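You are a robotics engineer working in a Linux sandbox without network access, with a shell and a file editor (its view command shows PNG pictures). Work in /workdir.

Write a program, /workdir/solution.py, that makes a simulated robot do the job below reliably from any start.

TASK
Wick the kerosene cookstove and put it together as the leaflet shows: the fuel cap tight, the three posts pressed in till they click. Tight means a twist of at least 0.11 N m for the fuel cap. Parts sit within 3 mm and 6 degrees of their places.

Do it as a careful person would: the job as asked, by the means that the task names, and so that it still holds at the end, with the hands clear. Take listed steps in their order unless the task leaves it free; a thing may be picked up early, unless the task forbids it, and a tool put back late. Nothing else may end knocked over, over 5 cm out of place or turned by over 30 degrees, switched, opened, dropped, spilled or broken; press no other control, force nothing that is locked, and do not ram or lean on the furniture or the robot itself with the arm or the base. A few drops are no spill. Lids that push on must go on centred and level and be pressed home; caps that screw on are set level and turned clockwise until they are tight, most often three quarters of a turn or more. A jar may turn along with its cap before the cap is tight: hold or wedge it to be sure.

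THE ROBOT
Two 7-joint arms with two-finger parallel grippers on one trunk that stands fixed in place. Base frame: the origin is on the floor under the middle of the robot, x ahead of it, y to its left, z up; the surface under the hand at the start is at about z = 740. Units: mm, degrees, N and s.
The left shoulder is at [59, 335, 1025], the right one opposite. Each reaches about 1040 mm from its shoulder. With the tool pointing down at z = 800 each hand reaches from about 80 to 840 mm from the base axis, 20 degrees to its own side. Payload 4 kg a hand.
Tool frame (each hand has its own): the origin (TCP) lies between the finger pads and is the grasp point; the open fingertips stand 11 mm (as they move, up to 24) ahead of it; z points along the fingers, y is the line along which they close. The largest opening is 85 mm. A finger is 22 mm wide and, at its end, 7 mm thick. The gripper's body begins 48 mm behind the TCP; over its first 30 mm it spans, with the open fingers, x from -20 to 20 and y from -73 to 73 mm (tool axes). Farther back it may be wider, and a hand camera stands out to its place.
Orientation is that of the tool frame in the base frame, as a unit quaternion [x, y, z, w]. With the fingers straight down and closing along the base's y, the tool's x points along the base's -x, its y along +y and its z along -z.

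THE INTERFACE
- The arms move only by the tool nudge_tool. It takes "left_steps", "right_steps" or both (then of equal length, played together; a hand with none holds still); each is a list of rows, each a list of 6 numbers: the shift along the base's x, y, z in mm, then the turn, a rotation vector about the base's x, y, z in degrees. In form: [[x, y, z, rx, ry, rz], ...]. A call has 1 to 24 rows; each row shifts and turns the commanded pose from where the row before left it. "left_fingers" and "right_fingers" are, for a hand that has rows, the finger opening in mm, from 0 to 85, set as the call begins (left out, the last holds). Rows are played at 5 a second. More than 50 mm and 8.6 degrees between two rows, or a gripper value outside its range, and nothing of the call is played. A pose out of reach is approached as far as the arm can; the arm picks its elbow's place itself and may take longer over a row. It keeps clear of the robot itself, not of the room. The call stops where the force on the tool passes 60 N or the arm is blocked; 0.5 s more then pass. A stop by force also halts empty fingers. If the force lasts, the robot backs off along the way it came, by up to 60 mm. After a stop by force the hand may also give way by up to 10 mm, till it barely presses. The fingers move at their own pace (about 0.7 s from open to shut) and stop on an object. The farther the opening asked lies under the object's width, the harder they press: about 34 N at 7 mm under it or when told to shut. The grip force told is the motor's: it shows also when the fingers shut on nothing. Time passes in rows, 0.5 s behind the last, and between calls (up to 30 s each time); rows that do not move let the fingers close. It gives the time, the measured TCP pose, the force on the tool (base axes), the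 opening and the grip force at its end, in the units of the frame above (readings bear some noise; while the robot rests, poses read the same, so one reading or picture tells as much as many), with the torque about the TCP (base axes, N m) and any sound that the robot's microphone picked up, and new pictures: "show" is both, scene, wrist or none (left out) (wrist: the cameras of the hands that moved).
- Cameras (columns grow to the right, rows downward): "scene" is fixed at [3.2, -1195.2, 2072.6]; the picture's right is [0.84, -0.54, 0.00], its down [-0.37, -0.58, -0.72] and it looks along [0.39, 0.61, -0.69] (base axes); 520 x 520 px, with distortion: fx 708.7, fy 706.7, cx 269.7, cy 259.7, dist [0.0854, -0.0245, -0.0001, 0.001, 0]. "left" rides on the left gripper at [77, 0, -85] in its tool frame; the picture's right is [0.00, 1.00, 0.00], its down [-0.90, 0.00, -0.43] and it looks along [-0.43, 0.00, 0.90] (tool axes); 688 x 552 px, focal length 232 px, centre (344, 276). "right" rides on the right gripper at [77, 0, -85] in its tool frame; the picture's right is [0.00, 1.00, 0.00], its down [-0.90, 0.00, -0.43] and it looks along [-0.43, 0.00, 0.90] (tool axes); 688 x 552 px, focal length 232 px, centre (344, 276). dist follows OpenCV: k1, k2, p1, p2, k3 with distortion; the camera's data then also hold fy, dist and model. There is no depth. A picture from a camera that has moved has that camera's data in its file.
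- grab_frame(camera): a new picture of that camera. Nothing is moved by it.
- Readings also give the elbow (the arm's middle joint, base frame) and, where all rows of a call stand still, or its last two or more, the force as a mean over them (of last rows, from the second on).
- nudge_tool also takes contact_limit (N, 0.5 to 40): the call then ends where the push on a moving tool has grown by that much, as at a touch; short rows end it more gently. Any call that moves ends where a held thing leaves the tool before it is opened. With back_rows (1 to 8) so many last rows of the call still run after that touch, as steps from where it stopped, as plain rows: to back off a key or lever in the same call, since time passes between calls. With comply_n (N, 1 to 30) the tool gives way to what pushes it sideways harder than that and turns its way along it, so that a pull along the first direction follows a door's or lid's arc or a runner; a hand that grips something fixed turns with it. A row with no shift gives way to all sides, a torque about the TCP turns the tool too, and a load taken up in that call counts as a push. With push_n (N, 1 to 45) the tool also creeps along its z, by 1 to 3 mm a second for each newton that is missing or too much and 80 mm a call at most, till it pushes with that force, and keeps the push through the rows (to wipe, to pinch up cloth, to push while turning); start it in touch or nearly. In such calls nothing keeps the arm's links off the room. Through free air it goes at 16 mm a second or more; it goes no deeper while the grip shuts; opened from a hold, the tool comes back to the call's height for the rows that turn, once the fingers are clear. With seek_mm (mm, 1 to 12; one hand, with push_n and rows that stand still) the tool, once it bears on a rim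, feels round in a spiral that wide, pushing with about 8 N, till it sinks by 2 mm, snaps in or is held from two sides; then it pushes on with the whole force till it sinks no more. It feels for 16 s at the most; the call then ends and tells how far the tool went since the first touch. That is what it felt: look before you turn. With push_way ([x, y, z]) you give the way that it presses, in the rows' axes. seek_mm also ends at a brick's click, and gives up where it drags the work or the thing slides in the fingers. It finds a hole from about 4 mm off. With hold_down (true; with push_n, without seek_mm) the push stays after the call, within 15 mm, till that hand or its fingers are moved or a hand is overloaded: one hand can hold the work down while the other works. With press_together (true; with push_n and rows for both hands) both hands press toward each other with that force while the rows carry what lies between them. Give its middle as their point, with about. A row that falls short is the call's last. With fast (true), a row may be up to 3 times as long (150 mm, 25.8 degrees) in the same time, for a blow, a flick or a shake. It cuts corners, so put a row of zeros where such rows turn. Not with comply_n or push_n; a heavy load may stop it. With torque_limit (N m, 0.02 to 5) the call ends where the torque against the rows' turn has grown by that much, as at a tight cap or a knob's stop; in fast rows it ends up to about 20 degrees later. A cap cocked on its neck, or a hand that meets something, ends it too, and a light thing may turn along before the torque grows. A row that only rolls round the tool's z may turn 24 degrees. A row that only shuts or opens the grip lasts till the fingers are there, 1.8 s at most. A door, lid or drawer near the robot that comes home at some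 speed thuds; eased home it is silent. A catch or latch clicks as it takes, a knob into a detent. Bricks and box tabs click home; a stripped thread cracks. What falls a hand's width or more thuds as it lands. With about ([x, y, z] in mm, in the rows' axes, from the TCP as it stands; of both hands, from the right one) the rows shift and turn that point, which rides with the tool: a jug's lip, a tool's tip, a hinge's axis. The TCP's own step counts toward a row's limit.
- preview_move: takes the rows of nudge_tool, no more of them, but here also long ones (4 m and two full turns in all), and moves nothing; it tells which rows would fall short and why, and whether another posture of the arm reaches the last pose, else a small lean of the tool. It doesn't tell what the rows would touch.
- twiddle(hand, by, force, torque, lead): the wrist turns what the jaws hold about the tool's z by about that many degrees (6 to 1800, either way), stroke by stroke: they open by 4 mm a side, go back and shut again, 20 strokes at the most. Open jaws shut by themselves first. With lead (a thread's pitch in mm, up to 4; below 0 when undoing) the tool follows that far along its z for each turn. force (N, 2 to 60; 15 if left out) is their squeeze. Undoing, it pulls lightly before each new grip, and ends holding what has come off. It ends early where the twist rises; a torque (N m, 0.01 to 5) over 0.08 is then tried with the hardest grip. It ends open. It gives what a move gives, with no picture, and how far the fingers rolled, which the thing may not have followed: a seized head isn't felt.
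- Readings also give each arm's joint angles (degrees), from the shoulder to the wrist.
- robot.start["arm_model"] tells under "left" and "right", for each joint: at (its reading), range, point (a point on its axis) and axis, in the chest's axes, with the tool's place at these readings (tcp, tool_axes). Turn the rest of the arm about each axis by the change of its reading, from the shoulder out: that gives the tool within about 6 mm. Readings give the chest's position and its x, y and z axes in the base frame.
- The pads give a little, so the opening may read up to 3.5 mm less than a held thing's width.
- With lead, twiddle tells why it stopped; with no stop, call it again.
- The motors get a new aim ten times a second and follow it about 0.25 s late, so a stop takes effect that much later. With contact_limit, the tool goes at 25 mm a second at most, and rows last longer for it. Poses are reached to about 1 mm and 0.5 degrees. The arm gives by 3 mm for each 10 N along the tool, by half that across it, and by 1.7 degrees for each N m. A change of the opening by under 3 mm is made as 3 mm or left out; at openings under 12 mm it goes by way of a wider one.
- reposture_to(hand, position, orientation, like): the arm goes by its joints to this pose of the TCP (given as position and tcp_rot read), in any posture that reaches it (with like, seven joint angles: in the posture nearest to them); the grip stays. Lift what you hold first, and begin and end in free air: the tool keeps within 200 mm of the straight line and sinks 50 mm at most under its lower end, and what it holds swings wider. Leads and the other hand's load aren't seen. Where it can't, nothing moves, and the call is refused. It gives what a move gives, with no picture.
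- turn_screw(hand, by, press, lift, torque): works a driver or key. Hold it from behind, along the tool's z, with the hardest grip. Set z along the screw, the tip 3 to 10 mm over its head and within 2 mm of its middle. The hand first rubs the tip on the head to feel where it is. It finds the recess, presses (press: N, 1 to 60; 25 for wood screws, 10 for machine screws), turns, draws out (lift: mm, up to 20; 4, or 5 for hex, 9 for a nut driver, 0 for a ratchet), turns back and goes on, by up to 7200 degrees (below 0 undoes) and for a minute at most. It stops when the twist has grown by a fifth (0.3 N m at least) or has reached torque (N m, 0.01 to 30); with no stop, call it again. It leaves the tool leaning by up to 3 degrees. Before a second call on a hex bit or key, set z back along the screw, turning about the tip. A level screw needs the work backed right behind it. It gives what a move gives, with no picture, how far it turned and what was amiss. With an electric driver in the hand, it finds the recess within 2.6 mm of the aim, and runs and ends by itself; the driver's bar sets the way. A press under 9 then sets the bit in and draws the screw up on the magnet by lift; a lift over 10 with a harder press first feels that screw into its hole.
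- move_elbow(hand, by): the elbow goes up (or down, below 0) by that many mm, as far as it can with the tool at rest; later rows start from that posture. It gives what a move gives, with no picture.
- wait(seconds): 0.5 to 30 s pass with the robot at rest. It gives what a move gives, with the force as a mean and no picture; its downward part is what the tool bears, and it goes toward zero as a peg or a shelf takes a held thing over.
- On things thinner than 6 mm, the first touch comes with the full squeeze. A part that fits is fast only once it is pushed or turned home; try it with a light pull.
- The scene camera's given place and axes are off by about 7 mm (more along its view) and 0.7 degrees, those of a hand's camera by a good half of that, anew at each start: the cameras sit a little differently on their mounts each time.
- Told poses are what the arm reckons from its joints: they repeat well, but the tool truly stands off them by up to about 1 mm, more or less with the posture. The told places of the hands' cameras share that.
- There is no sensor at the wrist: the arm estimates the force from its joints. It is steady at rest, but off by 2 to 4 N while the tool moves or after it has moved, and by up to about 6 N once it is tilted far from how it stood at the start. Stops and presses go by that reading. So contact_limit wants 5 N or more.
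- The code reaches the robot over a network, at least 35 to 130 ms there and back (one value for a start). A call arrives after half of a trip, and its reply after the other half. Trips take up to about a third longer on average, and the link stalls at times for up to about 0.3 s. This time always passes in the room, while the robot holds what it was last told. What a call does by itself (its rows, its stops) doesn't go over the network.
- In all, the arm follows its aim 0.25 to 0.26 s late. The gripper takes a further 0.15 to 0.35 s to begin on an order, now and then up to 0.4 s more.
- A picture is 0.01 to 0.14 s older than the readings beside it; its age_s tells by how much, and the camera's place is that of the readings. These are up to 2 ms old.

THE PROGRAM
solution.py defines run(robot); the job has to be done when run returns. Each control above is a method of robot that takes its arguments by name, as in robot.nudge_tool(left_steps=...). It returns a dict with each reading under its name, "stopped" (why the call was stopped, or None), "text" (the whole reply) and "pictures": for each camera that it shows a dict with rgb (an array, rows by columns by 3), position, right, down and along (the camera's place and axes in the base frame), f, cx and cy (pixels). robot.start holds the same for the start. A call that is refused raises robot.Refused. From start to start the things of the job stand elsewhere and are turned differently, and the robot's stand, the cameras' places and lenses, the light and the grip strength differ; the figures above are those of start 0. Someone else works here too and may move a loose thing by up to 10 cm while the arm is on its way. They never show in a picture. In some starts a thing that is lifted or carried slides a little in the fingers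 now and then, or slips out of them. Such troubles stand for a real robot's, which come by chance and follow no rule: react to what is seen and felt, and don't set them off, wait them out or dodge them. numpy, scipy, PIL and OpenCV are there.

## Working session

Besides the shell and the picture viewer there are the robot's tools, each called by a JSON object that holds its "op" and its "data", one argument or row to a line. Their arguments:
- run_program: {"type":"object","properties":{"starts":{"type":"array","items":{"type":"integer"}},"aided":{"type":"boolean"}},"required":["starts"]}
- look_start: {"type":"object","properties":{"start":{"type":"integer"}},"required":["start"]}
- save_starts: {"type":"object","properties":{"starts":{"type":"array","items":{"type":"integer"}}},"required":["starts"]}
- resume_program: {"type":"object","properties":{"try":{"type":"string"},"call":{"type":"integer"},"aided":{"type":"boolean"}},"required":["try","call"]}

Start 0 reads:
time: 0.0
left_position: [395.2, 235.0, 1121.5]
left_tcp_rot: [0.0, 1.0, 0.0, 0.0]
left_ft_force: [0.0, 0.0, 0.0]
left_ft_torque: [0.0, 0.0, 0.0]
left_opening: 85.3
left_finger_force: 0.0
left_joint angles: [-8.0, 6.0, -26.7, 86.9, 2.7, 87.7, 161.4]
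left_elbow: [100.2, 342.0, 1444.1]
right_position: [438.4, -138.1, 1125.4]
right_tcp_rot: [0.0, 1.0, 0.0, 0.0]
right_ft_force: [0.0, 0.0, 0.0]
right_ft_torque: [0.0, 0.0, 0.0]
right_opening: 85.3
right_finger_force: 0.1
right_joint angles: [1.7, 18.7, -37.2, 73.2, 11.2, 91.7, 143.0]
right_elbow: [192.0, -333.0, 1425.0]
chest position: [-0.1, 0.2, 1024.8]
chest axes: [[1.0, 0.0004, 0.0], [-0.0004, 1.0, 0.0], [0.0, 0.0, 1.0]]
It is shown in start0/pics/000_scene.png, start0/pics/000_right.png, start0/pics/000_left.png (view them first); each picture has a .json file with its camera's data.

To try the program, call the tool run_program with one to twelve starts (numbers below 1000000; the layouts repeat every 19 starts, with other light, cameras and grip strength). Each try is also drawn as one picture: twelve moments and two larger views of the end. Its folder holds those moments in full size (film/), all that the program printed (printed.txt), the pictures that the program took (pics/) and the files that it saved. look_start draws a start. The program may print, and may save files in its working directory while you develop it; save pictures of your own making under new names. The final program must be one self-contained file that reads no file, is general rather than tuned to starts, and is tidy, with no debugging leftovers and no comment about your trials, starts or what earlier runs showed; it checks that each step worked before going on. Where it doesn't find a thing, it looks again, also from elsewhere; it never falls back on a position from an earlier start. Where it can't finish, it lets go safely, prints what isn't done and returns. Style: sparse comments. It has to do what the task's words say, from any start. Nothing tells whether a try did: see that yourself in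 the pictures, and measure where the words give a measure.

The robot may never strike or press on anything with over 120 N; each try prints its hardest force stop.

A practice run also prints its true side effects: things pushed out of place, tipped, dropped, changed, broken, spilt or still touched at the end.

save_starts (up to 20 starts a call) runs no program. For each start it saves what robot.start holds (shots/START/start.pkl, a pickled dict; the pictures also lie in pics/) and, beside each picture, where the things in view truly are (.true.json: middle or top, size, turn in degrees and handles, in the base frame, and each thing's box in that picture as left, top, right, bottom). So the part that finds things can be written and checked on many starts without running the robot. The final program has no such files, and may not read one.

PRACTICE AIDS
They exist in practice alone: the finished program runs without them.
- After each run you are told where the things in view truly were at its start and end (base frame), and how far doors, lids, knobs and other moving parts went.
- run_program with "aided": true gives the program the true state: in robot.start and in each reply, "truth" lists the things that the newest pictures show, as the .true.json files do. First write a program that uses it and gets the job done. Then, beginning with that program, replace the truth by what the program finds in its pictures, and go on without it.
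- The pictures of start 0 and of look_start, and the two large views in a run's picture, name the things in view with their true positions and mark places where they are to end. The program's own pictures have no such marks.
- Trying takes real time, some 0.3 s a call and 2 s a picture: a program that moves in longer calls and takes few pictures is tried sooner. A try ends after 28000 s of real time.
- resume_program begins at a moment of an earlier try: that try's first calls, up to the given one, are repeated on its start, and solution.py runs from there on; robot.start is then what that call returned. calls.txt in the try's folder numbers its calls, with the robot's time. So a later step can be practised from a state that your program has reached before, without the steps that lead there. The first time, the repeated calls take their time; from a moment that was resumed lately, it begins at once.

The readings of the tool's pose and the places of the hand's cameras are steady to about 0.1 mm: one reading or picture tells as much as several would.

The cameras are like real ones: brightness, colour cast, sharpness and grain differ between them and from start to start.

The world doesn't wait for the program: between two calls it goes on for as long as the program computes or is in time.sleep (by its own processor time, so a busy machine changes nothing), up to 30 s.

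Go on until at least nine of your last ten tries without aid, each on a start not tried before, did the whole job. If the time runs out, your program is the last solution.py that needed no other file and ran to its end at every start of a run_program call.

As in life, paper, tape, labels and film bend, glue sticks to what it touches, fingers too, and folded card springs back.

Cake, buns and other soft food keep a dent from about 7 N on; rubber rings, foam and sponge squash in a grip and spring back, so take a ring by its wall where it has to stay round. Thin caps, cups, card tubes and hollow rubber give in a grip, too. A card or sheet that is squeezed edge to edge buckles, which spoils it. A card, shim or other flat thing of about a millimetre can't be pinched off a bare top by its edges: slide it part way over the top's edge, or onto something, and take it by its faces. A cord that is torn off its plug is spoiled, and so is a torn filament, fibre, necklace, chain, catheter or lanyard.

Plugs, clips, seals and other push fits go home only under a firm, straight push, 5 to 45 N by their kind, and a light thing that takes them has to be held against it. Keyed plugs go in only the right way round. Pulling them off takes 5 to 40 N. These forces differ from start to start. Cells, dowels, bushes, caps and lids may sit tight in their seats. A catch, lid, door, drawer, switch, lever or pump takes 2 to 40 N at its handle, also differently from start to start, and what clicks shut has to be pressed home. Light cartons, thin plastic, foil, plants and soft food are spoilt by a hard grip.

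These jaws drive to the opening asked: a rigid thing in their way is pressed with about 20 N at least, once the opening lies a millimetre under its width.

```bash
cd /workdir; ls -laR . | head -50; cat start0/pics/*.json; nproc; python3 -V
```

```text
.:
total 16
drwxr-xr-x  4 agent agent 4096 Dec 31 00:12 .
drwxr-xr-x 22 root  root  4096 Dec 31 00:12 ..
drwxr-xr-x  2 agent agent 4096 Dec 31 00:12 pics
drwxr-xr-x  3 agent agent 4096 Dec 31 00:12 start0

./pics:
total 8
drwxr-xr-x 2 agent agent 4096 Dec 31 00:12 .
drwxr-xr-x 4 agent agent 4096 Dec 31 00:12 ..

./start0:
total 12
drwxr-xr-x 3 agent agent 4096 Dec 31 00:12 .
drwxr-xr-x 4 agent agent 4096 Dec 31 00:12 ..
drwxr-xr-x 2 agent agent 4096 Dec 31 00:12 pics

./start0/pics:
total 1336
drwxr-xr-x 2 agent agent   4096 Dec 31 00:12 .
drwxr-xr-x 3 agent agent   4096 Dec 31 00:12 ..
-rw-r--r-- 1 agent agent    195 Jan  1  1970 000_left.json
-rw-r--r-- 1 agent agent 457858 Jan  1  1970 000_left.png
-rw-r--r-- 1 agent agent    196 Jan  1  1970 000_right.json
-rw-r--r-- 1 agent agent 487427 Jan  1  1970 000_right.png
-rw-r--r-- 1 agent agent    273 Jan  1  1970 000_scene.json
-rw-r--r-- 1 agent agent 396139 Jan  1  1970 000_scene.png
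{"position": [318.4, 235.1, 1206.1], "right": [-0.0008, 1.0, -0.0006], "down": [0.9024, 0.0011, 0.4308], "along": [0.4308, -0.0001, -0.9024], "f": 232.3, "cx": 344.0, "cy": 276.0, "age_s": 0.026}{"position": [362.3, -138.2, 1210.8], "right": [-0.0012, 1.0, -0.0011], "down": [0.9025, 0.0016, 0.4307], "along": [0.4307, -0.0005, -0.9025], "f": 232.3, "cx": 344.0, "cy": 276.0, "age_s": 0.026}{"position": [3.2, -1195.2, 2072.6], "right": [0.844, -0.5364, 0.0], "down": [-0.3702, -0.5824, -0.7237], "along": [0.3882, 0.6108, -0.6901], "f": 708.7, "cx": 269.7, "cy": 259.7, "fy": 706.7, "dist": [0.0854, -0.0245, -0.0001, 0.001, 0], "model": "radial", "age_s": 0.039}2
Python 3.13.15
```

View /workdir/start0/pics/000_scene.png

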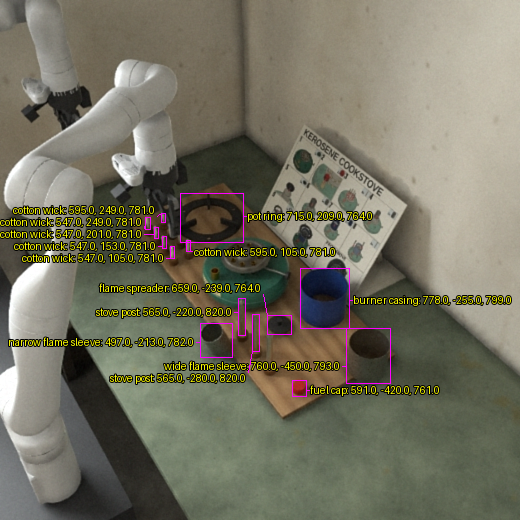

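View /workdir/start0/pics/000_right.png

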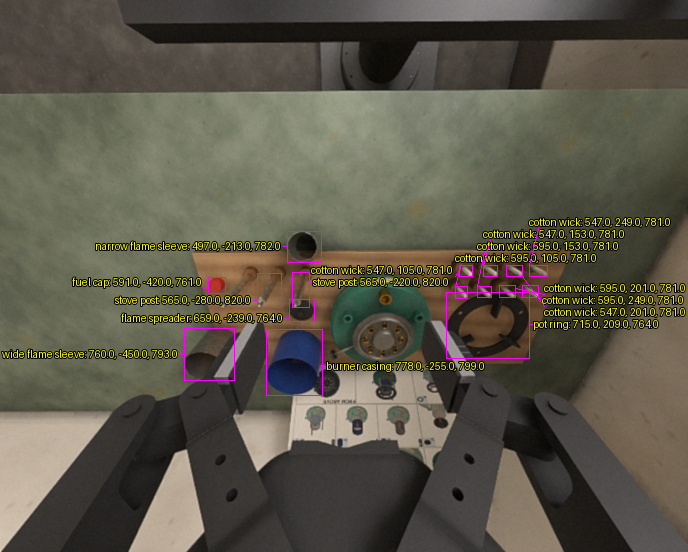

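View /workdir/start0/pics/000_left.png

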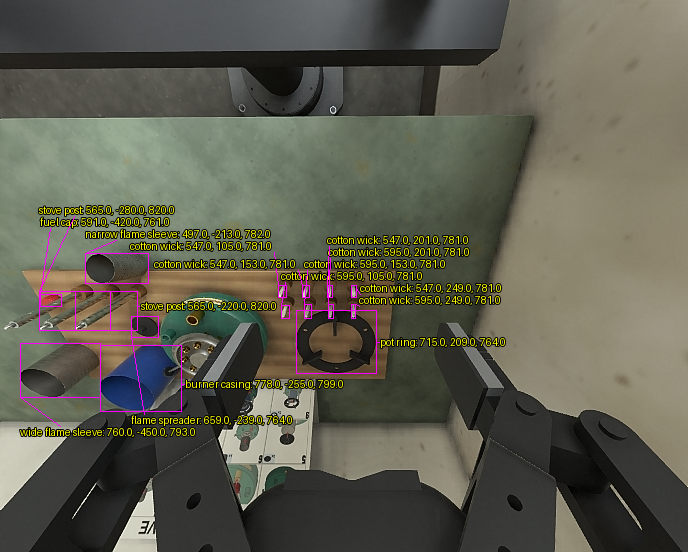

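{"op": "save_starts", "data": {
  "starts": [0,1,2,3,4,5,6,7,8,9,10,11,12,13,14,15,16,17,18]
}}

```text
shots/0: start.pkl, pics/000_scene.true.json, pics/000_right.true.json, pics/000_left.true.json
shots/1: start.pkl, pics/000_scene.true.json, pics/000_right.true.json, pics/000_left.true.json
shots/2: start.pkl, pics/000_scene.true.json, pics/000_right.true.json, pics/000_left.true.json
shots/3: start.pkl, pics/000_scene.true.json, pics/000_right.true.json, pics/000_left.true.json
shots/4: start.pkl, pics/000_scene.true.json, pics/000_right.true.json, pics/000_left.true.json
shots/5: start.pkl, pics/000_scene.true.json, pics/000_right.true.json, pics/000_left.true.json
shots/6: start.pkl, pics/000_scene.true.json, pics/000_right.true.json, pics/000_left.true.json
shots/7: start.pkl, pics/000_scene.true.json, pics/000_right.true.json, pics/000_left.true.json
shots/8: start.pkl, pics/000_scene.true.json, pics/000_right.true.json, pics/000_left.true.json
shots/9: start.pkl, pics/000_scene.true.json, pics/000_right.true.json, pics/000_left.true.json
shots/10: start.pkl, pics/000_scene.true.json, pics/000_right.true.json, pics/000_left.true.json
shots/11: start.pkl, pics/000_scene.true.json, pics/000_right.true.json, pics/000_left.true.json
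shots/12: start.pkl, pics/000_scene.true.json, pics/000_right.true.json, pics/000_left.true.json
shots/13: start.pkl, pics/000_scene.true.json, pics/000_right.true.json, pics/000_left.true.json
shots/14: start.pkl, pics/000_scene.true.json, pics/000_right.true.json, pics/000_left.true.json
shots/15: start.pkl, pics/000_scene.true.json, pics/000_right.true.json, pics/000_left.true.json
shots/16: start.pkl, pics/000_scene.true.json, pics/000_right.true.json, pics/000_left.true.json
shots/17: start.pkl, pics/000_scene.true.json, pics/000_right.true.json, pics/000_left.true.json
shots/18: start.pkl, pics/000_scene.true.json, pics/000_right.true.json, pics/000_left.true.json
```

{"op": "look_start", "data": {
  "start": 1
}}

```text
time: 0.0
left_position: [376.8, 263.9, 1126.3]
left_tcp_rot: [0.0, 1.0, -0.001, 0.0]
left_ft_force: [0.0, 0.0, 0.0]
left_ft_torque: [0.0, 0.0, 0.0]
left_opening: 85.2
left_finger_force: 0.0
left_joint angles: [122.1, -31.3, 70.4, 92.0, 29.6, 98.3, 130.0]
left_elbow: [182.1, 506.1, 1386.9]
right_position: [443.8, -119.7, 1052.9]
right_tcp_rot: [0.0, 1.0, 0.0, 0.0]
right_ft_force: [0.0, 0.0, 0.0]
right_ft_torque: [0.0, 0.0, 0.0]
right_opening: 85.2
right_finger_force: 0.1
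right_joint angles: [3.5, 22.0, -37.1, 82.6, 13.2, 79.8, 139.1]
right_elbow: [214.1, -327.1, 1415.9]
chest position: [-0.1, 0.1, 1024.7]
chest axes: [[1.0, 0.0, 0.0], [0.0, 1.0, 0.0], [0.0, 0.0, 1.0]]
pictures: runs/002_start1/pics/000_scene.png, runs/002_start1/pics/000_right.png, runs/002_start1/pics/000_left.png
```

```bash
cd /workdir; ls -R shots/0; for f in shots/0/pics/*.true.json; do echo $f; cat $f; echo; done; python3 -c "
import pickle
d=pickle.load(open('shots/0/start.pkl','rb'))
for k,v in d.items():
    if k!='pictures': print(k,':',v)
print({k:{a:(b if a!='rgb' else b.shape) for a,b in v.items()} for k,v in d['pictures'].items()})
"
```

```text
shots/0:
pics
start.pkl

shots/0/pics:
000_left.json
000_left.png
000_left.true.json
000_right.json
000_right.png
000_right.true.json
000_scene.json
000_scene.png
000_scene.true.json
shots/0/pics/000_left.true.json
{"time_s": 0.0, "things": [{"name": "cotton wick", "centre": [595.0, 105.0, 781.0], "size": [8.0, 8.0, 58.0], "yaw": -90.0, "tilt": 0, "foot_top_z": [752.0, 810.0], "box": [281, 305, 289, 318]}, {"name": "cotton wick", "centre": [595.0, 153.0, 781.0], "size": [8.0, 8.0, 58.0], "yaw": -90.0, "tilt": 0, "foot_top_z": [752.0, 810.0], "box": [304, 304, 311, 318]}, {"name": "cotton wick", "centre": [595.0, 201.0, 781.0], "size": [8.0, 8.0, 58.0], "yaw": -90.0, "tilt": 0, "foot_top_z": [752.0, 810.0], "box": [328, 304, 333, 318]}, {"name": "cotton wick", "centre": [595.0, 249.0, 781.0], "size": [8.0, 8.0, 58.0], "yaw": -90.0, "tilt": 0, "foot_top_z": [752.0, 810.0], "box": [351, 304, 355, 318]}, {"name": "cotton wick", "centre": [547.0, 105.0, 781.0], "size": [8.0, 8.0, 58.0], "yaw": -90.0, "tilt": 0, "foot_top_z": [752.0, 810.0], "box": [278, 285, 286, 297]}, {"name": "cotton wick", "centre": [547.0, 153.0,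 781.0], "size": [8.0, 8.0, 58.0], "yaw": -90.0, "tilt": 0, "foot_top_z": [752.0, 810.0], "box": [302, 285, 309, 297]}, {"name": "cotton wick", "centre": [547.0, 201.0, 781.0], "size": [8.0, 8.0, 58.0], "yaw": -90.0, "tilt": 0, "foot_top_z": [752.0, 810.0], "box": [327, 285, 332, 297]}, {"name": "cotton wick", "centre": [547.0, 249.0, 781.0], "size": [8.0, 8.0, 58.0], "yaw": -90.0, "tilt": 0, "foot_top_z": [752.0, 810.0], "box": [351, 285, 356, 297]}, {"name": "narrow flame sleeve", "centre": [497.0, -213.0, 782.0], "size": [56.0, 56.0, 70.0], "yaw": -106.0, "tilt": 18, "foot_top_z": [738.0, 825.0], "box": [85, 253, 148, 283]}, {"name": "flame spreader", "centre": [659.0, -239.0, 764.0], "size": [59.0, 59.0, 25.0], "yaw": -8.0, "tilt": 0, "foot_top_z": [752.0, 777.0], "box": [131, 316, 158, 337]}, {"name": "wide flame sleeve", "centre": [760.0, -450.0, 793.0], "size": [93.0, 93.0, 82.0], "yaw": 65.0, "tilt": 0, "foot_top_z": [752.0, 834.0], "box": [20, 343, 100, 397]}, {"name": "burner casing", "centre": [778.0, -255.0, 799.0], "size": [116.0, 116.0, 94.0], "yaw": -90.0, "tilt": 0, "foot_top_z": [752.0, 846.0], "box": [100, 345, 181, 411]}, {"name": "pot ring", "centre": [715.0, 209.0, 764.0], "size": [196.0, 196.0, 24.0], "yaw": -89.0, "tilt": 0, "foot_top_z": [752.0, 776.0], "box": [296, 310, 376, 373]}, {"name": "fuel cap", "centre": [591.0, -420.0, 761.0], "size": [31.0, 29.0, 18.0], "yaw": -116.0, "tilt": 0, "foot_top_z": [752.0, 770.0], "box": [40, 294, 61, 306]}, {"name": "stove post", "centre": [565.0, -220.0, 820.0], "size": [14.0, 13.0, 136.0], "yaw": -90.0, "tilt": 0, "foot_top_z": [752.0, 888.0], "box": [75, 291, 137, 330]}, {"name": "stove post", "centre": [565.0, -280.0, 820.0], "size": [14.0, 13.0, 136.0], "yaw": -90.0, "tilt": 0, "foot_top_z": [752.0, 888.0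], "box": [39, 291, 110, 330]}]}
shots/0/pics/000_right.true.json
{"time_s": 0.0, "things": [{"name": "cotton wick", "centre": [595.0, 105.0, 781.0], "size": [8.0, 8.0, 58.0], "yaw": -90.0, "tilt": 0, "foot_top_z": [752.0, 810.0], "box": [455, 286, 467, 298]}, {"name": "cotton wick", "centre": [595.0, 153.0, 781.0], "size": [8.0, 8.0, 58.0], "yaw": -90.0, "tilt": 0, "foot_top_z": [752.0, 810.0], "box": [477, 286, 491, 297]}, {"name": "cotton wick", "centre": [595.0, 201.0, 781.0], "size": [8.0, 8.0, 58.0], "yaw": -90.0, "tilt": 0, "foot_top_z": [752.0, 810.0], "box": [499, 285, 515, 297]}, {"name": "cotton wick", "centre": [595.0, 249.0, 781.0], "size": [8.0, 8.0, 58.0], "yaw": -90.0, "tilt": 0, "foot_top_z": [752.0, 810.0], "box": [522, 285, 538, 297]}, {"name": "cotton wick", "centre": [547.0, 105.0, 781.0], "size": [8.0, 8.0, 58.0], "yaw": -90.0, "tilt": 0, "foot_top_z": [752.0, 810.0], "box": [459, 265, 472, 276]}, {"name": "cotton wick", "centre": [547.0, 153.0, 781.0], "size": [8.0, 8.0, 58.0], "yaw": -90.0, "tilt": 0, "foot_top_z": [752.0, 810.0], "box": [483, 265, 497, 276]}, {"name": "cotton wick", "centre": [547.0, 201.0, 781.0], "size": [8.0, 8.0, 58.0], "yaw": -90.0, "tilt": 0, "foot_top_z": [752.0, 810.0], "box": [506, 265, 522, 276]}, {"name": "cotton wick", "centre": [547.0, 249.0, 781.0], "size": [8.0, 8.0, 58.0], "yaw": -90.0, "tilt": 0, "foot_top_z": [752.0, 810.0], "box": [529, 265, 547, 276]}, {"name": "narrow flame sleeve", "centre": [497.0, -213.0, 782.0], "size": [56.0, 56.0, 70.0], "yaw": -106.0, "tilt": 18, "foot_top_z": [738.0, 825.0], "box": [287, 231, 321, 262]}, {"name": "flame spreader", "centre": [659.0, -239.0, 764.0], "size": [59.0, 59.0, 25.0], "yaw": -8.0, "tilt": 0, "foot_top_z": [752.0, 777.0], "box": [289, 299, 314, 321]}, {"name": "wide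 flame sleeve", "centre": [760.0, -450.0, 793.0], "size": [93.0, 93.0, 82.0], "yaw": 65.0, "tilt": 0, "foot_top_z": [752.0, 834.0], "box": [184, 328, 234, 380]}, {"name": "burner casing", "centre": [778.0, -255.0, 799.0], "size": [116.0, 116.0, 94.0], "yaw": -90.0, "tilt": 0, "foot_top_z": [752.0, 846.0], "box": [266, 329, 322, 395]}, {"name": "pot ring", "centre": [715.0, 209.0, 764.0], "size": [196.0, 196.0, 24.0], "yaw": -89.0, "tilt": 0, "foot_top_z": [752.0, 776.0], "box": [446, 292, 529, 358]}, {"name": "fuel cap", "centre": [591.0, -420.0, 761.0], "size": [31.0, 29.0, 18.0], "yaw": -116.0, "tilt": 0, "foot_top_z": [752.0, 770.0], "box": [208, 277, 225, 293]}, {"name": "stove post", "centre": [565.0, -220.0, 820.0], "size": [14.0, 13.0, 136.0], "yaw": -90.0, "tilt": 0, "foot_top_z": [752.0, 888.0], "box": [292, 272, 309, 307]}, {"name": "stove post", "centre": [565.0, -280.0, 820.0], "size": [14.0, 13.0, 136.0], "yaw": -90.0, "tilt": 0, "foot_top_z": [752.0, 888.0], "box": [257, 273, 281, 307]}]}
shots/0/pics/000_scene.true.json
{"time_s": 0.0, "things": [{"name": "cotton wick", "centre": [595.0, 105.0, 781.0], "size": [8.0, 8.0, 58.0], "yaw": -90.0, "tilt": 0, "foot_top_z": [752.0, 810.0], "box": [186, 240, 190, 251]}, {"name": "cotton wick", "centre": [595.0, 153.0, 781.0], "size": [8.0, 8.0, 58.0], "yaw": -90.0, "tilt": 0, "foot_top_z": [752.0, 810.0]}, {"name": "cotton wick", "centre": [595.0, 201.0, 781.0], "size": [8.0, 8.0, 58.0], "yaw": -90.0, "tilt": 0, "foot_top_z": [752.0, 810.0]}, {"name": "cotton wick", "centre": [595.0, 249.0, 781.0], "size": [8.0, 8.0, 58.0], "yaw": -90.0, "tilt": 0, "foot_top_z": [752.0, 810.0], "box": [161, 213, 165, 222]}, {"name": "cotton wick", "centre": [547.0, 105.0, 781.0], "size": [8.0, 8.0, 58.0], "yaw": -90.0, "tilt": 0, "foot_top_z":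 [752.0, 810.0], "box": [170, 246, 174, 258]}, {"name": "cotton wick", "centre": [547.0, 153.0, 781.0], "size": [8.0, 8.0, 58.0], "yaw": -90.0, "tilt": 0, "foot_top_z": [752.0, 810.0], "box": [162, 236, 166, 248]}, {"name": "cotton wick", "centre": [547.0, 201.0, 781.0], "size": [8.0, 8.0, 58.0], "yaw": -90.0, "tilt": 0, "foot_top_z": [752.0, 810.0], "box": [154, 227, 158, 238]}, {"name": "cotton wick", "centre": [547.0, 249.0, 781.0], "size": [8.0, 8.0, 58.0], "yaw": -90.0, "tilt": 0, "foot_top_z": [752.0, 810.0], "box": [145, 217, 150, 229]}, {"name": "narrow flame sleeve", "centre": [497.0, -213.0, 782.0], "size": [56.0, 56.0, 70.0], "yaw": -106.0, "tilt": 18, "foot_top_z": [738.0, 825.0], "box": [200, 323, 232, 357]}, {"name": "flame spreader", "centre": [659.0, -239.0, 764.0], "size": [59.0, 59.0, 25.0], "yaw": -8.0, "tilt": 0, "foot_top_z": [752.0, 777.0], "box": [267, 315, 291, 334]}, {"name": "wide flame sleeve", "centre": [760.0, -450.0, 793.0], "size": [93.0, 93.0, 82.0], "yaw": 65.0, "tilt": 0, "foot_top_z": [752.0, 834.0], "box": [346, 328, 390, 383]}, {"name": "burner casing", "centre": [778.0, -255.0, 799.0], "size": [116.0, 116.0, 94.0], "yaw": -90.0, "tilt": 0, "foot_top_z": [752.0, 846.0], "box": [300, 268, 349, 328]}, {"name": "pot ring", "centre": [715.0, 209.0, 764.0], "size": [196.0, 196.0, 24.0], "yaw": -89.0, "tilt": 0, "foot_top_z": [752.0, 776.0], "box": [180, 193, 243, 242]}, {"name": "fuel cap", "centre": [591.0, -420.0, 761.0], "size": [31.0, 29.0, 18.0], "yaw": -116.0, "tilt": 0, "foot_top_z": [752.0, 770.0], "box": [292, 380, 306, 396]}, {"name": "stove post", "centre": [565.0, -220.0, 820.0], "size": [14.0, 13.0, 136.0], "yaw": -90.0, "tilt": 0, "foot_top_z": [752.0, 888.0], "box": [238, 298, 245, 335]}, {"name": "stove post", "centre": [565.0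, -280.0, 820.0], "size": [14.0, 13.0, 136.0], "yaw": -90.0, "tilt": 0, "foot_top_z": [752.0, 888.0], "box": [252, 314, 259, 351]}]}
stopped : None
text : time: 0.0
left_position: [395.2, 235.0, 1121.5]
left_tcp_rot: [0.0, 1.0, 0.0, 0.0]
left_ft_force: [0.0, 0.0, 0.0]
left_ft_torque: [0.0, 0.0, 0.0]
left_opening: 85.3
left_finger_force: 0.0
left_joint angles: [-8.0, 6.0, -26.7, 86.9, 2.7, 87.7, 161.4]
left_elbow: [100.2, 342.0, 1444.1]
right_position: [438.4, -138.1, 1125.4]
right_tcp_rot: [0.0, 1.0, 0.0, 0.0]
right_ft_force: [0.0, 0.0, 0.0]
right_ft_torque: [0.0, 0.0, 0.0]
right_opening: 85.3
right_finger_force: 0.1
right_joint angles: [1.7, 18.7, -37.2, 73.2, 11.2, 91.7, 143.0]
right_elbow: [192.0, -333.0, 1425.0]
chest position: [-0.1, 0.2, 1024.8]
chest axes: [[1.0, 0.0004, 0.0], [-0.0004, 1.0, 0.0], [0.0, 0.0, 1.0]]
time : 0.0
left_position : [395.2, 235.0, 1121.5]
left_tcp_rot : [0.0, 1.0, 0.0, 0.0]
left_ft_force : [0.0, 0.0, 0.0]
left_ft_torque : [0.0, 0.0, 0.0]
left_opening : 85.3
left_finger_force : 0.0
left_joint angles : [-8.0, 6.0, -26.7, 86.9, 2.7, 87.7, 161.4]
left_elbow : [100.2, 342.0, 1444.1]
right_position : [438.4, -138.1, 1125.4]
right_tcp_rot : [0.0, 1.0, 0.0, 0.0]
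right_ft_force : [0.0, 0.0, 0.0]
right_ft_torque : [0.0, 0.0, 0.0]
right_opening : 85.3
right_finger_force : 0.1
right_joint angles : [1.7, 18.7, -37.2, 73.2, 11.2, 91.7, 143.0]
right_elbow : [192.0, -333.0, 1425.0]
chest position : [-0.1, 0.2, 1024.8]
chest axes : [[1.0, 0.0004, 0.0], [-0.0004, 1.0, 0.0], [0.0, 0.0, 1.0]]
arm_model : {'left': {'at': [-8.03, 6.02, -26.73, 86.94, 2.71, 87.7, 161.36], 'range': [[-175.0, 175.0], [-126.0, 126.0], [-175.0, 175.0], [2.0, 145.0], [-175.0, 175.0], [-117.0, 117.0], [-175.0, 175.0]], 'point': [[60.0, 330.0, -128.4], [59.3, 335.3, 0.0], [80.2, 344.7, 209.2], [100.0, 341.8, 418.7], [295.3, 269.0, 410.6], [395.5, 235.0, 406.3], [395.4, 234.8, 238.9]], 'axis': [[0.0, 0.0, -1.0], [-0.1398, 0.9902, 0.0], [0.1038, 0.0147, 0.9945], [0.3181, 0.9469, -0.0472], [0.9466, -0.32, -0.0404], [0.3203, 0.9473, 0.0002], [-0.0002, 0.0002, -1.0]], 'slides': [False, False, False, False, False, False, False], 'tcp': [395.4, 234.9, 96.8], 'tool_axes': [[-1.0, 0.0006, 0.0002], [0.0006, 1.0, 0.0002], [-0.0002, 0.0002, -1.0]]}, 'right': {'at': [1.67, 18.73, -37.18, 73.19, 11.18, 91.67, 142.98], 'range': [[-175.0, 175.0], [-126.0, 126.0], [-175.0, 175.0], [2.0, 145.0], [-175.0, 175.0], [-117.0, 117.0], [-175.0, 175.0]], 'point': [[60.0, -330.0, -128.4], [60.2, -335.4, 0.0], [127.9, -339.8, 199.2], [191.6, -332.8, 399.7], [354.1, -202.4, 407.0], [438.6, -138.5, 410.1], [438.4, -138.4, 242.6]], 'axis': [[0.0, 0.0, 1.0], [-0.0291, 0.9996, 0.0], [-0.321, -0.0094, -0.9471], [-0.5952, 0.7798, 0.194], [-0.798, -0.602, -0.029], [-0.6022, 0.7983, 0.0002], [0.0003, 0.0, 1.0]], 'slides': [False, False, False, False, False, False, False], 'tcp': [438.4, -138.4, 100.6], 'tool_axes': [[-1.0, -0.0001, 0.0003], [-0.0001, 1.0, 0.0], [-0.0003, 0.0, -1.0]]}}
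{'scene': {'position': array([    3.2, -1195.2,  2072.6]), 'right': array([ 0.844 , -0.5364,  0.    ]), 'down': array([-0.3702, -0.5824, -0.7237]), 'along': array([ 0.3882,  0.6108, -0.6901]), 'f': 708.7, 'cx': 269.7, 'cy': 259.7, 'fy': 706.7, 'dist': array([ 0.0854, -0.0245, -0.0001,  0.001 ,  0.    ]), 'model': 'radial', 'age_s': 0.039, 'rgb': (520, 520, 3)}, 'right': {'position': array([ 362.3, -138.2, 1210.8]), 'right': array([-0.0012,  1.    , -0.0011]), 'down': array([0.9025, 0.0016, 0.4307]), 'along': array([ 4.307e-01, -5.000e-04, -9.025e-01]), 'f': 232.3, 'cx': 344.0, 'cy': 276.0, 'age_s': 0.026, 'rgb': (552, 688, 3)}, 'left': {'position': array([ 318.4,  235.1, 1206.1]), 'right': array([-8.e-04,  1.e+00, -6.e-04]), 'down': array([0.9024, 0.0011, 0.4308]), 'along': array([ 4.308e-01, -1.000e-04, -9.024e-01]), 'f': 232.3, 'cx': 344.0, 'cy': 276.0, 'age_s': 0.026, 'rgb': (552, 688, 3)}}
```

View /workdir/runs/002_start1/pics/000_scene.png

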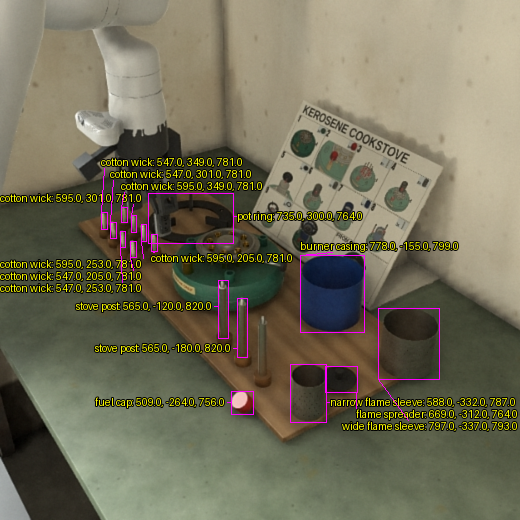

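```bash
cd /workdir; mkdir -p v; cat > tr.py <<'E'
import json,glob
def truth(s):
    d={}
    for f in glob.glob(f'shots/{s}/pics/*.true.json'):
        for t in json.load(open(f))['things']:
            d[(t['name'],tuple(t['centre']))]=t
    return sorted(d.values(),key=lambda t:(t['name'],t['centre']))
if __name__=='__main__':
    for s in range(19):
        print('---',s)
        T=truth(s)
        w=[t['centre'][:2] for t in T if t['name']=='cotton wick']
        print('  wicks',w)
        for t in T:
            if t['name']!='cotton wick': print('  ',t['name'],t['centre'],t['size'],t['yaw'],t['tilt'],t['foot_top_z'],{k:v for k,v in t.items() if k not in('name','centre','size','yaw','tilt','foot_top_z','box')})
E
python3 tr.py
python3 -c "
import pickle,numpy as np
from PIL import Image
ims=[pickle.load(open(f'shots/{s}/start.pkl','rb'))['pictures']['scene']['rgb'] for s in range(19)]
print([i.shape for i in ims])
ims=[np.array(Image.fromarray(i).resize((520,520))) for i in ims]+[np.zeros((520,520,3),np.uint8)]*5
for k in range(4):
    a=ims[k*6:k*6+6]
    Image.fromarray(np.vstack([np.hstack(a[:3]),np.hstack(a[3:])])).save(f'v/sc{k}.png')
"
```

```text
--- 0
  wicks [[547.0, 105.0], [547.0, 153.0], [547.0, 201.0], [547.0, 249.0], [595.0, 105.0], [595.0, 153.0], [595.0, 201.0], [595.0, 249.0]]
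   burner casing [778.0, -255.0, 799.0] [116.0, 116.0, 94.0] -90.0 0 [752.0, 846.0] {}
   flame spreader [659.0, -239.0, 764.0] [59.0, 59.0, 25.0] -8.0 0 [752.0, 777.0] {}
   fuel cap [591.0, -420.0, 761.0] [31.0, 29.0, 18.0] -116.0 0 [752.0, 770.0] {}
   narrow flame sleeve [497.0, -213.0, 782.0] [56.0, 56.0, 70.0] -106.0 18 [738.0, 825.0] {}
   pot ring [715.0, 209.0, 764.0] [196.0, 196.0, 24.0] -89.0 0 [752.0, 776.0] {}
   stove post [565.0, -280.0, 820.0] [14.0, 13.0, 136.0] -90.0 0 [752.0, 888.0] {}
   stove post [565.0, -220.0, 820.0] [14.0, 13.0, 136.0] -90.0 0 [752.0, 888.0] {}
   wide flame sleeve [760.0, -450.0, 793.0] [93.0, 93.0, 82.0] 65.0 0 [752.0, 834.0] {}
--- 1
  wicks [[547.0, 205.0], [547.0, 253.0], [547.0, 301.0], [547.0, 349.0], [595.0, 205.0], [595.0, 253.0], [595.0, 301.0], [595.0, 349.0]]
   burner casing [778.0, -155.0, 799.0] [116.0, 116.0, 94.0] -90.0 0 [752.0, 846.0] {}
   flame spreader [669.0, -312.0, 764.0] [59.0, 59.0, 25.0] -167.0 0 [752.0, 777.0] {}
   fuel cap [509.0, -264.0, 756.0] [31.0, 29.0, 18.0] -62.0 32 [737.0, 774.0] {}
   narrow flame sleeve [588.0, -332.0, 787.0] [56.0, 56.0, 70.0] 91.0 0 [752.0, 822.0] {}
   pot ring [735.0, 300.0, 764.0] [196.0, 196.0, 24.0] -90.0 0 [752.0, 776.0] {}
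   stove post [565.0, -180.0, 820.0] [14.0, 13.0, 136.0] -90.0 0 [752.0, 888.0] {}
   stove post [565.0, -120.0, 820.0] [14.0, 13.0, 136.0] -90.0 0 [752.0, 888.0] {}
   wide flame sleeve [797.0, -337.0, 793.0] [93.0, 93.0, 82.0] 164.0 0 [752.0, 834.0] {}
--- 2
  wicks [[597.0, 155.0], [597.0, 203.0], [597.0, 251.0], [597.0, 299.0], [645.0, 155.0], [645.0, 203.0], [645.0, 251.0], [645.0, 299.0]]
   burner casing [828.0, -205.0, 799.0] [116.0, 116.0, 94.0] -90.0 0 [752.0, 846.0] {}
   flame spreader [710.0, -280.0, 764.0] [59.0, 59.0, 25.0] -90.0 0 [752.0, 777.0] {}
   fuel cap [515.0, -315.0, 749.0] [31.0, 29.0, 18.0] -11.0 180 [740.0, 758.0] {}
   narrow flame sleeve [650.0, -405.0, 787.0] [56.0, 56.0, 70.0] -9.0 0 [752.0, 822.0] {}
   pot ring [785.0, 250.0, 764.0] [196.0, 196.0, 24.0] -90.0 0 [752.0, 776.0] {}
   stove post [615.0, -230.0, 820.0] [14.0, 13.0, 136.0] -90.0 0 [752.0, 888.0] {}
   stove post [615.0, -170.0, 820.0] [14.0, 13.0, 136.0] -90.0 0 [752.0, 888.0] {}
   wide flame sleeve [869.0, -345.0, 793.0] [93.0, 93.0, 82.0] -70.0 0 [752.0, 834.0] {}
--- 3
  wicks [[497.0, 55.0], [497.0, 103.0], [497.0, 151.0], [497.0, 199.0], [545.0, 55.0], [545.0, 103.0], [545.0, 151.0], [545.0, 199.0]]
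   burner casing [728.0, -305.0, 799.0] [116.0, 116.0, 94.0] -90.0 0 [752.0, 846.0] {}
   flame spreader [571.0, -401.0, 764.0] [59.0, 59.0, 25.0] -180.0 0 [752.0, 777.0] {}
   fuel cap [545.0, -556.0, 749.0] [31.0, 29.0, 18.0] 100.0 180 [740.0, 758.0] {}
   narrow flame sleeve [482.0, -464.0, 787.0] [56.0, 56.0, 70.0] 114.0 0 [752.0, 822.0] {}
   pot ring [685.0, 150.0, 764.0] [196.0, 196.0, 24.0] -90.0 0 [752.0, 776.0] {}
   stove post [515.0, -330.0, 820.0] [14.0, 13.0, 136.0] -90.0 0 [752.0, 888.0] {}
   stove post [515.0, -270.0, 820.0] [14.0, 13.0, 136.0] -90.0 0 [752.0, 888.0] {}
   wide flame sleeve [774.0, -443.0, 793.0] [93.0, 93.0, 82.0] -101.0 0 [752.0, 834.0] {}
--- 4
  wicks [[497.0, 155.0], [497.0, 203.0], [497.0, 251.0], [497.0, 299.0], [545.0, 155.0], [545.0, 203.0], [545.0, 251.0], [545.0, 299.0]]
   burner casing [728.0, -205.0, 799.0] [116.0, 116.0, 94.0] -90.0 0 [752.0, 846.0] {}
   flame spreader [458.0, -111.0, 760.0] [59.0, 59.0, 25.0] 85.0 24 [736.0, 785.0] {}
   fuel cap [641.0, -354.0, 761.0] [31.0, 29.0, 18.0] -26.0 0 [752.0, 770.0] {}
   narrow flame sleeve [615.0, -190.0, 787.0] [56.0, 56.0, 70.0] -90.0 0 [752.0, 822.0] {}
   pot ring [670.0, 310.0, 764.0] [196.0, 196.0, 24.0] -176.0 0 [752.0, 776.0] {}
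   stove post [515.0, -230.0, 820.0] [14.0, 13.0, 136.0] -90.0 0 [752.0, 888.0] {}
   stove post [515.0, -170.0, 820.0] [14.0, 13.0, 136.0] -90.0 0 [752.0, 888.0] {}
   wide flame sleeve [801.0, -404.0, 788.0] [93.0, 93.0, 82.0] 55.0 9 [740.0, 836.0] {}
--- 5
  wicks [[547.0, 255.0], [547.0, 303.0], [547.0, 351.0], [547.0, 399.0], [595.0, 255.0], [595.0, 303.0], [595.0, 351.0], [595.0, 399.0]]
   burner casing [778.0, -105.0, 799.0] [116.0, 116.0, 94.0] -90.0 0 [752.0, 846.0] {}
   flame spreader [570.0, -319.0, 761.0] [59.0, 59.0, 25.0] 137.0 27 [731.0, 792.0] {}
   fuel cap [683.0, -156.0, 761.0] [31.0, 29.0, 18.0] 132.0 0 [752.0, 770.0] {}
   narrow flame sleeve [461.0, -85.0, 767.0] [56.0, 56.0, 70.0] -86.0 90 [733.0, 801.0] {}
   pot ring [722.0, 361.0, 764.0] [196.0, 196.0, 24.0] 89.0 0 [752.0, 776.0] {}
   stove post [565.0, -130.0, 820.0] [14.0, 13.0, 136.0] -90.0 0 [752.0, 888.0] {}
   stove post [565.0, -70.0, 820.0] [14.0, 13.0, 136.0] -90.0 0 [752.0, 888.0] {}
   wide flame sleeve [803.0, -283.0, 793.0] [93.0, 93.0, 82.0] 159.0 0 [752.0, 834.0] {}
--- 6
  wicks [[497.0, 155.0], [497.0, 203.0], [497.0, 251.0], [497.0, 299.0], [545.0, 155.0], [545.0, 203.0], [545.0, 251.0], [545.0, 299.0]]
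   burner casing [728.0, -205.0, 799.0] [116.0, 116.0, 94.0] -90.0 0 [752.0, 846.0] {}
   flame spreader [557.0, -346.0, 764.0] [59.0, 59.0, 25.0] 2.0 0 [752.0, 777.0] {}
   fuel cap [514.0, -457.0, 749.0] [31.0, 29.0, 18.0] -7.0 180 [740.0, 758.0] {}
   narrow flame sleeve [625.0, -258.0, 787.0] [56.0, 56.0, 70.0] 0.0 0 [752.0, 822.0] {}
   pot ring [685.0, 250.0, 764.0] [196.0, 196.0, 24.0] -90.0 0 [752.0, 776.0] {}
   stove post [515.0, -230.0, 820.0] [14.0, 13.0, 136.0] -90.0 0 [752.0, 888.0] {}
   stove post [515.0, -170.0, 820.0] [14.0, 13.0, 136.0] -90.0 0 [752.0, 888.0] {}
   wide flame sleeve [766.0, -411.0, 789.0] [93.0, 93.0, 82.0] 79.0 11 [736.0, 842.0] {}
--- 7
  wicks [[497.0, 155.0], [497.0, 203.0], [497.0, 251.0], [497.0, 299.0], [545.0, 155.0], [545.0, 203.0], [545.0, 251.0], [545.0, 299.0]]
   burner casing [728.0, -205.0, 799.0] [116.0, 116.0, 94.0] -90.0 0 [752.0, 846.0] {}
   flame spreader [488.0, -367.0, 764.0] [59.0, 59.0, 25.0] -42.0 0 [752.0, 777.0] {}
   fuel cap [459.0, -193.0, 756.0] [31.0, 29.0, 18.0] -178.0 31 [740.0, 772.0] {}
   narrow flame sleeve [612.0, -374.0, 787.0] [56.0, 56.0, 70.0] -3.0 0 [752.0, 822.0] {}
   pot ring [730.0, 318.0, 764.0] [196.0, 196.0, 24.0] 87.0 0 [752.0, 776.0] {}
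   stove post [515.0, -230.0, 820.0] [14.0, 13.0, 136.0] -90.0 0 [752.0, 888.0] {}
   stove post [515.0, -170.0, 820.0] [14.0, 13.0, 136.0] -90.0 0 [752.0, 888.0] {}
   wide flame sleeve [772.0, -357.0, 793.0] [93.0, 93.0, 82.0] -115.0 0 [752.0, 834.0] {}
--- 8
  wicks [[547.0, 255.0], [547.0, 303.0], [547.0, 351.0], [547.0, 399.0], [595.0, 255.0], [595.0, 303.0], [595.0, 351.0], [595.0, 399.0]]
   burner casing [778.0, -105.0, 799.0] [116.0, 116.0, 94.0] -90.0 0 [752.0, 846.0] {}
   flame spreader [543.0, -286.0, 764.0] [59.0, 59.0, 25.0] -42.0 0 [752.0, 777.0] {}
   fuel cap [633.0, -211.0, 761.0] [31.0, 29.0, 18.0] -25.0 0 [752.0, 770.0] {}
   narrow flame sleeve [499.0, 177.0, 782.0] [56.0, 56.0, 70.0] 23.0 19 [737.0, 827.0] {}
   pot ring [735.0, 350.0, 764.0] [196.0, 196.0, 24.0] -90.0 0 [752.0, 776.0] {}
   stove post [565.0, -130.0, 820.0] [14.0, 13.0, 136.0] -90.0 0 [752.0, 888.0] {}
   stove post [565.0, -70.0, 820.0] [14.0, 13.0, 136.0] -90.0 0 [752.0, 888.0] {}
   wide flame sleeve [799.0, -268.0, 793.0] [93.0, 93.0, 82.0] 149.0 0 [752.0, 834.0] {}
--- 9
  wicks [[497.0, 155.0], [497.0, 203.0], [497.0, 251.0], [497.0, 299.0], [545.0, 155.0], [545.0, 203.0], [545.0, 251.0], [545.0, 299.0]]
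   burner casing [728.0, -205.0, 799.0] [116.0, 116.0, 94.0] -90.0 0 [752.0, 846.0] {}
   flame spreader [610.0, -280.0, 764.0] [59.0, 59.0, 25.0] -90.0 0 [752.0, 777.0] {}
   fuel cap [531.0, -357.0, 761.0] [31.0, 29.0, 18.0] -55.0 0 [752.0, 770.0] {}
   narrow flame sleeve [615.0, -190.0, 787.0] [56.0, 56.0, 70.0] -90.0 0 [752.0, 822.0] {}
   pot ring [685.0, 250.0, 764.0] [196.0, 196.0, 24.0] -90.0 0 [752.0, 776.0] {}
   stove post [515.0, -230.0, 820.0] [14.0, 13.0, 136.0] -90.0 0 [752.0, 888.0] {}
   stove post [515.0, -170.0, 820.0] [14.0, 13.0, 136.0] -90.0 0 [752.0, 888.0] {}
   wide flame sleeve [779.0, -381.0, 791.0] [93.0, 93.0, 82.0] 106.0 14 [736.0, 846.0] {}
--- 10
  wicks [[597.0, 55.0], [597.0, 103.0], [597.0, 151.0], [597.0, 199.0], [645.0, 55.0], [645.0, 103.0], [645.0, 151.0], [645.0, 199.0]]
   burner casing [828.0, -305.0, 799.0] [116.0, 116.0, 94.0] -90.0 0 [752.0, 846.0] {}
   flame spreader [556.0, -160.0, 760.0] [59.0, 59.0, 25.0] 92.0 21 [737.0, 783.0] {}
   fuel cap [651.0, -499.0, 761.0] [31.0, 29.0, 18.0] 107.0 0 [752.0, 770.0] {}
   narrow flame sleeve [684.0, -298.0, 787.0] [56.0, 56.0, 70.0] -170.0 0 [752.0, 822.0] {}
   pot ring [785.0, 150.0, 764.0] [196.0, 196.0, 24.0] -90.0 0 [752.0, 776.0] {}
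   stove post [615.0, -330.0, 820.0] [14.0, 13.0, 136.0] -90.0 0 [752.0, 888.0] {}
   stove post [615.0, -270.0, 820.0] [14.0, 13.0, 136.0] -90.0 0 [752.0, 888.0] {}
   wide flame sleeve [791.0, -490.0, 793.0] [93.0, 93.0, 82.0] 6.0 0 [752.0, 834.0] {}
--- 11
  wicks [[547.0, 105.0], [547.0, 153.0], [547.0, 201.0], [547.0, 249.0], [595.0, 105.0], [595.0, 153.0], [595.0, 201.0], [595.0, 249.0]]
   burner casing [778.0, -255.0, 799.0] [116.0, 116.0, 94.0] -90.0 0 [752.0, 846.0] {}
   flame spreader [559.0, -417.0, 764.0] [59.0, 59.0, 25.0] -137.0 0 [752.0, 777.0] {}
   fuel cap [509.0, -335.0, 756.0] [31.0, 29.0, 18.0] -149.0 31 [737.0, 774.0] {}
   narrow flame sleeve [652.0, -317.0, 787.0] [56.0, 56.0, 70.0] 8.0 0 [752.0, 822.0] {}
   pot ring [735.0, 200.0, 764.0] [196.0, 196.0, 24.0] -90.0 0 [752.0, 776.0] {}
   stove post [565.0, -280.0, 820.0] [14.0, 13.0, 136.0] -90.0 0 [752.0, 888.0] {}
   stove post [565.0, -220.0, 820.0] [14.0, 13.0, 136.0] -90.0 0 [752.0, 888.0] {}
   wide flame sleeve [748.0, -457.0, 793.0] [93.0, 93.0, 82.0] -177.0 0 [752.0, 834.0] {}
--- 12
  wicks [[597.0, 205.0], [597.0, 253.0], [597.0, 301.0], [597.0, 349.0], [645.0, 205.0], [645.0, 253.0], [645.0, 301.0], [645.0, 349.0]]
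   burner casing [828.0, -155.0, 799.0] [116.0, 116.0, 94.0] -90.0 0 [752.0, 846.0] {}
   flame spreader [585.0, -309.0, 764.0] [59.0, 59.0, 25.0] 95.0 0 [752.0, 777.0] {}
   fuel cap [699.0, -372.0, 755.0] [31.0, 29.0, 18.0] 149.0 31 [737.0, 774.0] {}
   narrow flame sleeve [673.0, -136.0, 787.0] [56.0, 56.0, 70.0] 28.0 0 [752.0, 822.0] {}
   pot ring [785.0, 300.0, 764.0] [196.0, 196.0, 24.0] -90.0 0 [752.0, 776.0] {}
   stove post [615.0, -180.0, 820.0] [14.0, 13.0, 136.0] -90.0 0 [752.0, 888.0] {}
   stove post [615.0, -120.0, 820.0] [14.0, 13.0, 136.0] -90.0 0 [752.0, 888.0] {}
   wide flame sleeve [806.0, -352.0, 793.0] [93.0, 93.0, 82.0] 25.0 0 [752.0, 834.0] {}
--- 13
  wicks [[497.0, 55.0], [497.0, 103.0], [497.0, 151.0], [497.0, 199.0], [545.0, 55.0], [545.0, 103.0], [545.0, 151.0], [545.0, 199.0]]
   burner casing [728.0, -305.0, 799.0] [116.0, 116.0, 94.0] -90.0 0 [752.0, 846.0] {}
   flame spreader [603.0, -281.0, 764.0] [59.0, 59.0, 25.0] 128.0 0 [752.0, 777.0] {}
   fuel cap [653.0, -497.0, 761.0] [31.0, 29.0, 18.0] -114.0 0 [752.0, 770.0] {}
   narrow flame sleeve [413.0, -152.0, 767.0] [56.0, 56.0, 70.0] 95.0 90 [733.0, 801.0] {}
   pot ring [703.0, 248.0, 764.0] [196.0, 196.0, 24.0] 118.0 0 [752.0, 776.0] {}
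   stove post [515.0, -330.0, 820.0] [14.0, 13.0, 136.0] -90.0 0 [752.0, 888.0] {}
   stove post [515.0, -270.0, 820.0] [14.0, 13.0, 136.0] -90.0 0 [752.0, 888.0] {}
   wide flame sleeve [734.0, -470.0, 793.0] [93.0, 93.0, 82.0] 94.0 0 [752.0, 834.0] {}
--- 14
  wicks [[547.0, 55.0], [547.0, 103.0], [547.0, 151.0], [547.0, 199.0], [595.0, 55.0], [595.0, 103.0], [595.0, 151.0], [595.0, 199.0]]
   burner casing [778.0, -305.0, 799.0] [116.0, 116.0, 94.0] -90.0 0 [752.0, 846.0] {}
   flame spreader [580.0, -484.0, 764.0] [59.0, 59.0, 25.0] -109.0 0 [752.0, 777.0] {}
   fuel cap [733.0, -411.0, 761.0] [31.0, 29.0, 18.0] 100.0 0 [752.0, 770.0] {}
   narrow flame sleeve [691.0, -507.0, 787.0] [56.0, 56.0, 70.0] -176.0 0 [752.0, 822.0] {}
   pot ring [769.0, 234.0, 764.0] [196.0, 196.0, 24.0] 9.0 0 [752.0, 776.0] {}
   stove post [565.0, -330.0, 820.0] [14.0, 13.0, 136.0] -90.0 0 [752.0, 888.0] {}
   stove post [565.0, -270.0, 820.0] [14.0, 13.0, 136.0] -90.0 0 [752.0, 888.0] {}
   wide flame sleeve [805.0, -521.0, 789.0] [93.0, 93.0, 82.0] 21.0 12 [739.0, 840.0] {}
--- 15
  wicks [[597.0, 205.0], [597.0, 253.0], [597.0, 301.0], [597.0, 349.0], [645.0, 205.0], [645.0, 253.0], [645.0, 301.0], [645.0, 349.0]]
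   burner casing [828.0, -155.0, 799.0] [116.0, 116.0, 94.0] -90.0 0 [752.0, 846.0] {}
   flame spreader [899.0, -308.0, 761.0] [59.0, 59.0, 25.0] 119.0 28 [731.0, 791.0] {}
   fuel cap [593.0, -337.0, 761.0] [31.0, 29.0, 18.0] -149.0 0 [752.0, 770.0] {}
   narrow flame sleeve [715.0, -140.0, 787.0] [56.0, 56.0, 70.0] -90.0 0 [752.0, 822.0] {}
   pot ring [785.0, 300.0, 764.0] [196.0, 196.0, 24.0] -90.0 0 [752.0, 776.0] {}
   stove post [615.0, -180.0, 820.0] [14.0, 13.0, 136.0] -90.0 0 [752.0, 888.0] {}
   stove post [615.0, -120.0, 820.0] [14.0, 13.0, 136.0] -90.0 0 [752.0, 888.0] {}
   wide flame sleeve [718.0, -379.0, 790.0] [93.0, 93.0, 82.0] -171.0 12 [739.0, 841.0] {}
--- 16
  wicks [[497.0, 155.0], [497.0, 203.0], [497.0, 251.0], [497.0, 299.0], [545.0, 155.0], [545.0, 203.0], [545.0, 251.0], [545.0, 299.0]]
   burner casing [728.0, -205.0, 799.0] [116.0, 116.0, 94.0] -90.0 0 [752.0, 846.0] {}
   flame spreader [643.0, -320.0, 764.0] [59.0, 59.0, 25.0] 96.0 0 [752.0, 777.0] {}
   fuel cap [608.0, -422.0, 755.0] [31.0, 29.0, 18.0] 175.0 31 [739.0, 772.0] {}
   narrow flame sleeve [506.0, -375.0, 787.0] [56.0, 56.0, 70.0] 89.0 0 [752.0, 822.0] {}
   pot ring [685.0, 250.0, 764.0] [196.0, 196.0, 24.0] -90.0 0 [752.0, 776.0] {}
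   stove post [515.0, -230.0, 820.0] [14.0, 13.0, 136.0] -90.0 0 [752.0, 888.0] {}
   stove post [515.0, -170.0, 820.0] [14.0, 13.0, 136.0] -90.0 0 [752.0, 888.0] {}
   wide flame sleeve [764.0, -337.0, 793.0] [93.0, 93.0, 82.0] -18.0 0 [752.0, 834.0] {}
--- 17
  wicks [[597.0, 155.0], [597.0, 203.0], [597.0, 251.0], [597.0, 299.0], [645.0, 155.0], [645.0, 203.0], [645.0, 251.0], [645.0, 299.0]]
   burner casing [828.0, -205.0, 799.0] [116.0, 116.0, 94.0] -90.0 0 [752.0, 846.0] {}
   flame spreader [556.0, -338.0, 760.0] [59.0, 59.0, 25.0] -92.0 21 [737.0, 783.0] {}
   fuel cap [575.0, -218.0, 761.0] [31.0, 29.0, 18.0] -91.0 0 [752.0, 770.0] {}
   narrow flame sleeve [673.0, -256.0, 787.0] [56.0, 56.0, 70.0] -128.0 0 [752.0, 822.0] {}
   pot ring [785.0, 250.0, 764.0] [196.0, 196.0, 24.0] -90.0 0 [752.0, 776.0] {}
   stove post [615.0, -230.0, 820.0] [14.0, 13.0, 136.0] -90.0 0 [752.0, 888.0] {}
   stove post [615.0, -170.0, 820.0] [14.0, 13.0, 136.0] -90.0 0 [752.0, 888.0] {}
   wide flame sleeve [659.0, -424.0, 791.0] [93.0, 93.0, 82.0] -104.0 14 [738.0, 844.0] {}
--- 18
  wicks [[597.0, 255.0], [597.0, 303.0], [597.0, 351.0], [597.0, 399.0], [645.0, 255.0], [645.0, 303.0], [645.0, 351.0], [645.0, 399.0]]
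   burner casing [828.0, -105.0, 799.0] [116.0, 116.0, 94.0] -90.0 0 [752.0, 846.0] {}
   flame spreader [695.0, -195.0, 764.0] [59.0, 59.0, 25.0] -109.0 0 [752.0, 777.0] {}
   fuel cap [878.0, -207.0, 761.0] [31.0, 29.0, 18.0] -172.0 0 [752.0, 770.0] {}
   narrow flame sleeve [683.0, -105.0, 787.0] [56.0, 56.0, 70.0] 89.0 0 [752.0, 822.0] {}
   pot ring [785.0, 350.0, 764.0] [196.0, 196.0, 24.0] -90.0 0 [752.0, 776.0] {}
   stove post [615.0, -130.0, 820.0] [14.0, 13.0, 136.0] -90.0 0 [752.0, 888.0] {}
   stove post [615.0, -70.0, 820.0] [14.0, 13.0, 136.0] -90.0 0 [752.0, 888.0] {}
   wide flame sleeve [897.0, -315.0, 788.0] [93.0, 93.0, 82.0] 1.0 9 [737.0, 838.0] {}
[(520, 520, 3), (520, 520, 3), (520, 520, 3), (520, 520, 3), (520, 520, 3), (520, 520, 3), (520, 520, 3), (520, 520, 3), (520, 520, 3), (520, 520, 3), (520, 520, 3), (520, 520, 3), (520, 520, 3), (520, 520, 3), (520, 520, 3), (520, 520, 3), (520, 520, 3), (520, 520, 3), (520, 520, 3)]
```

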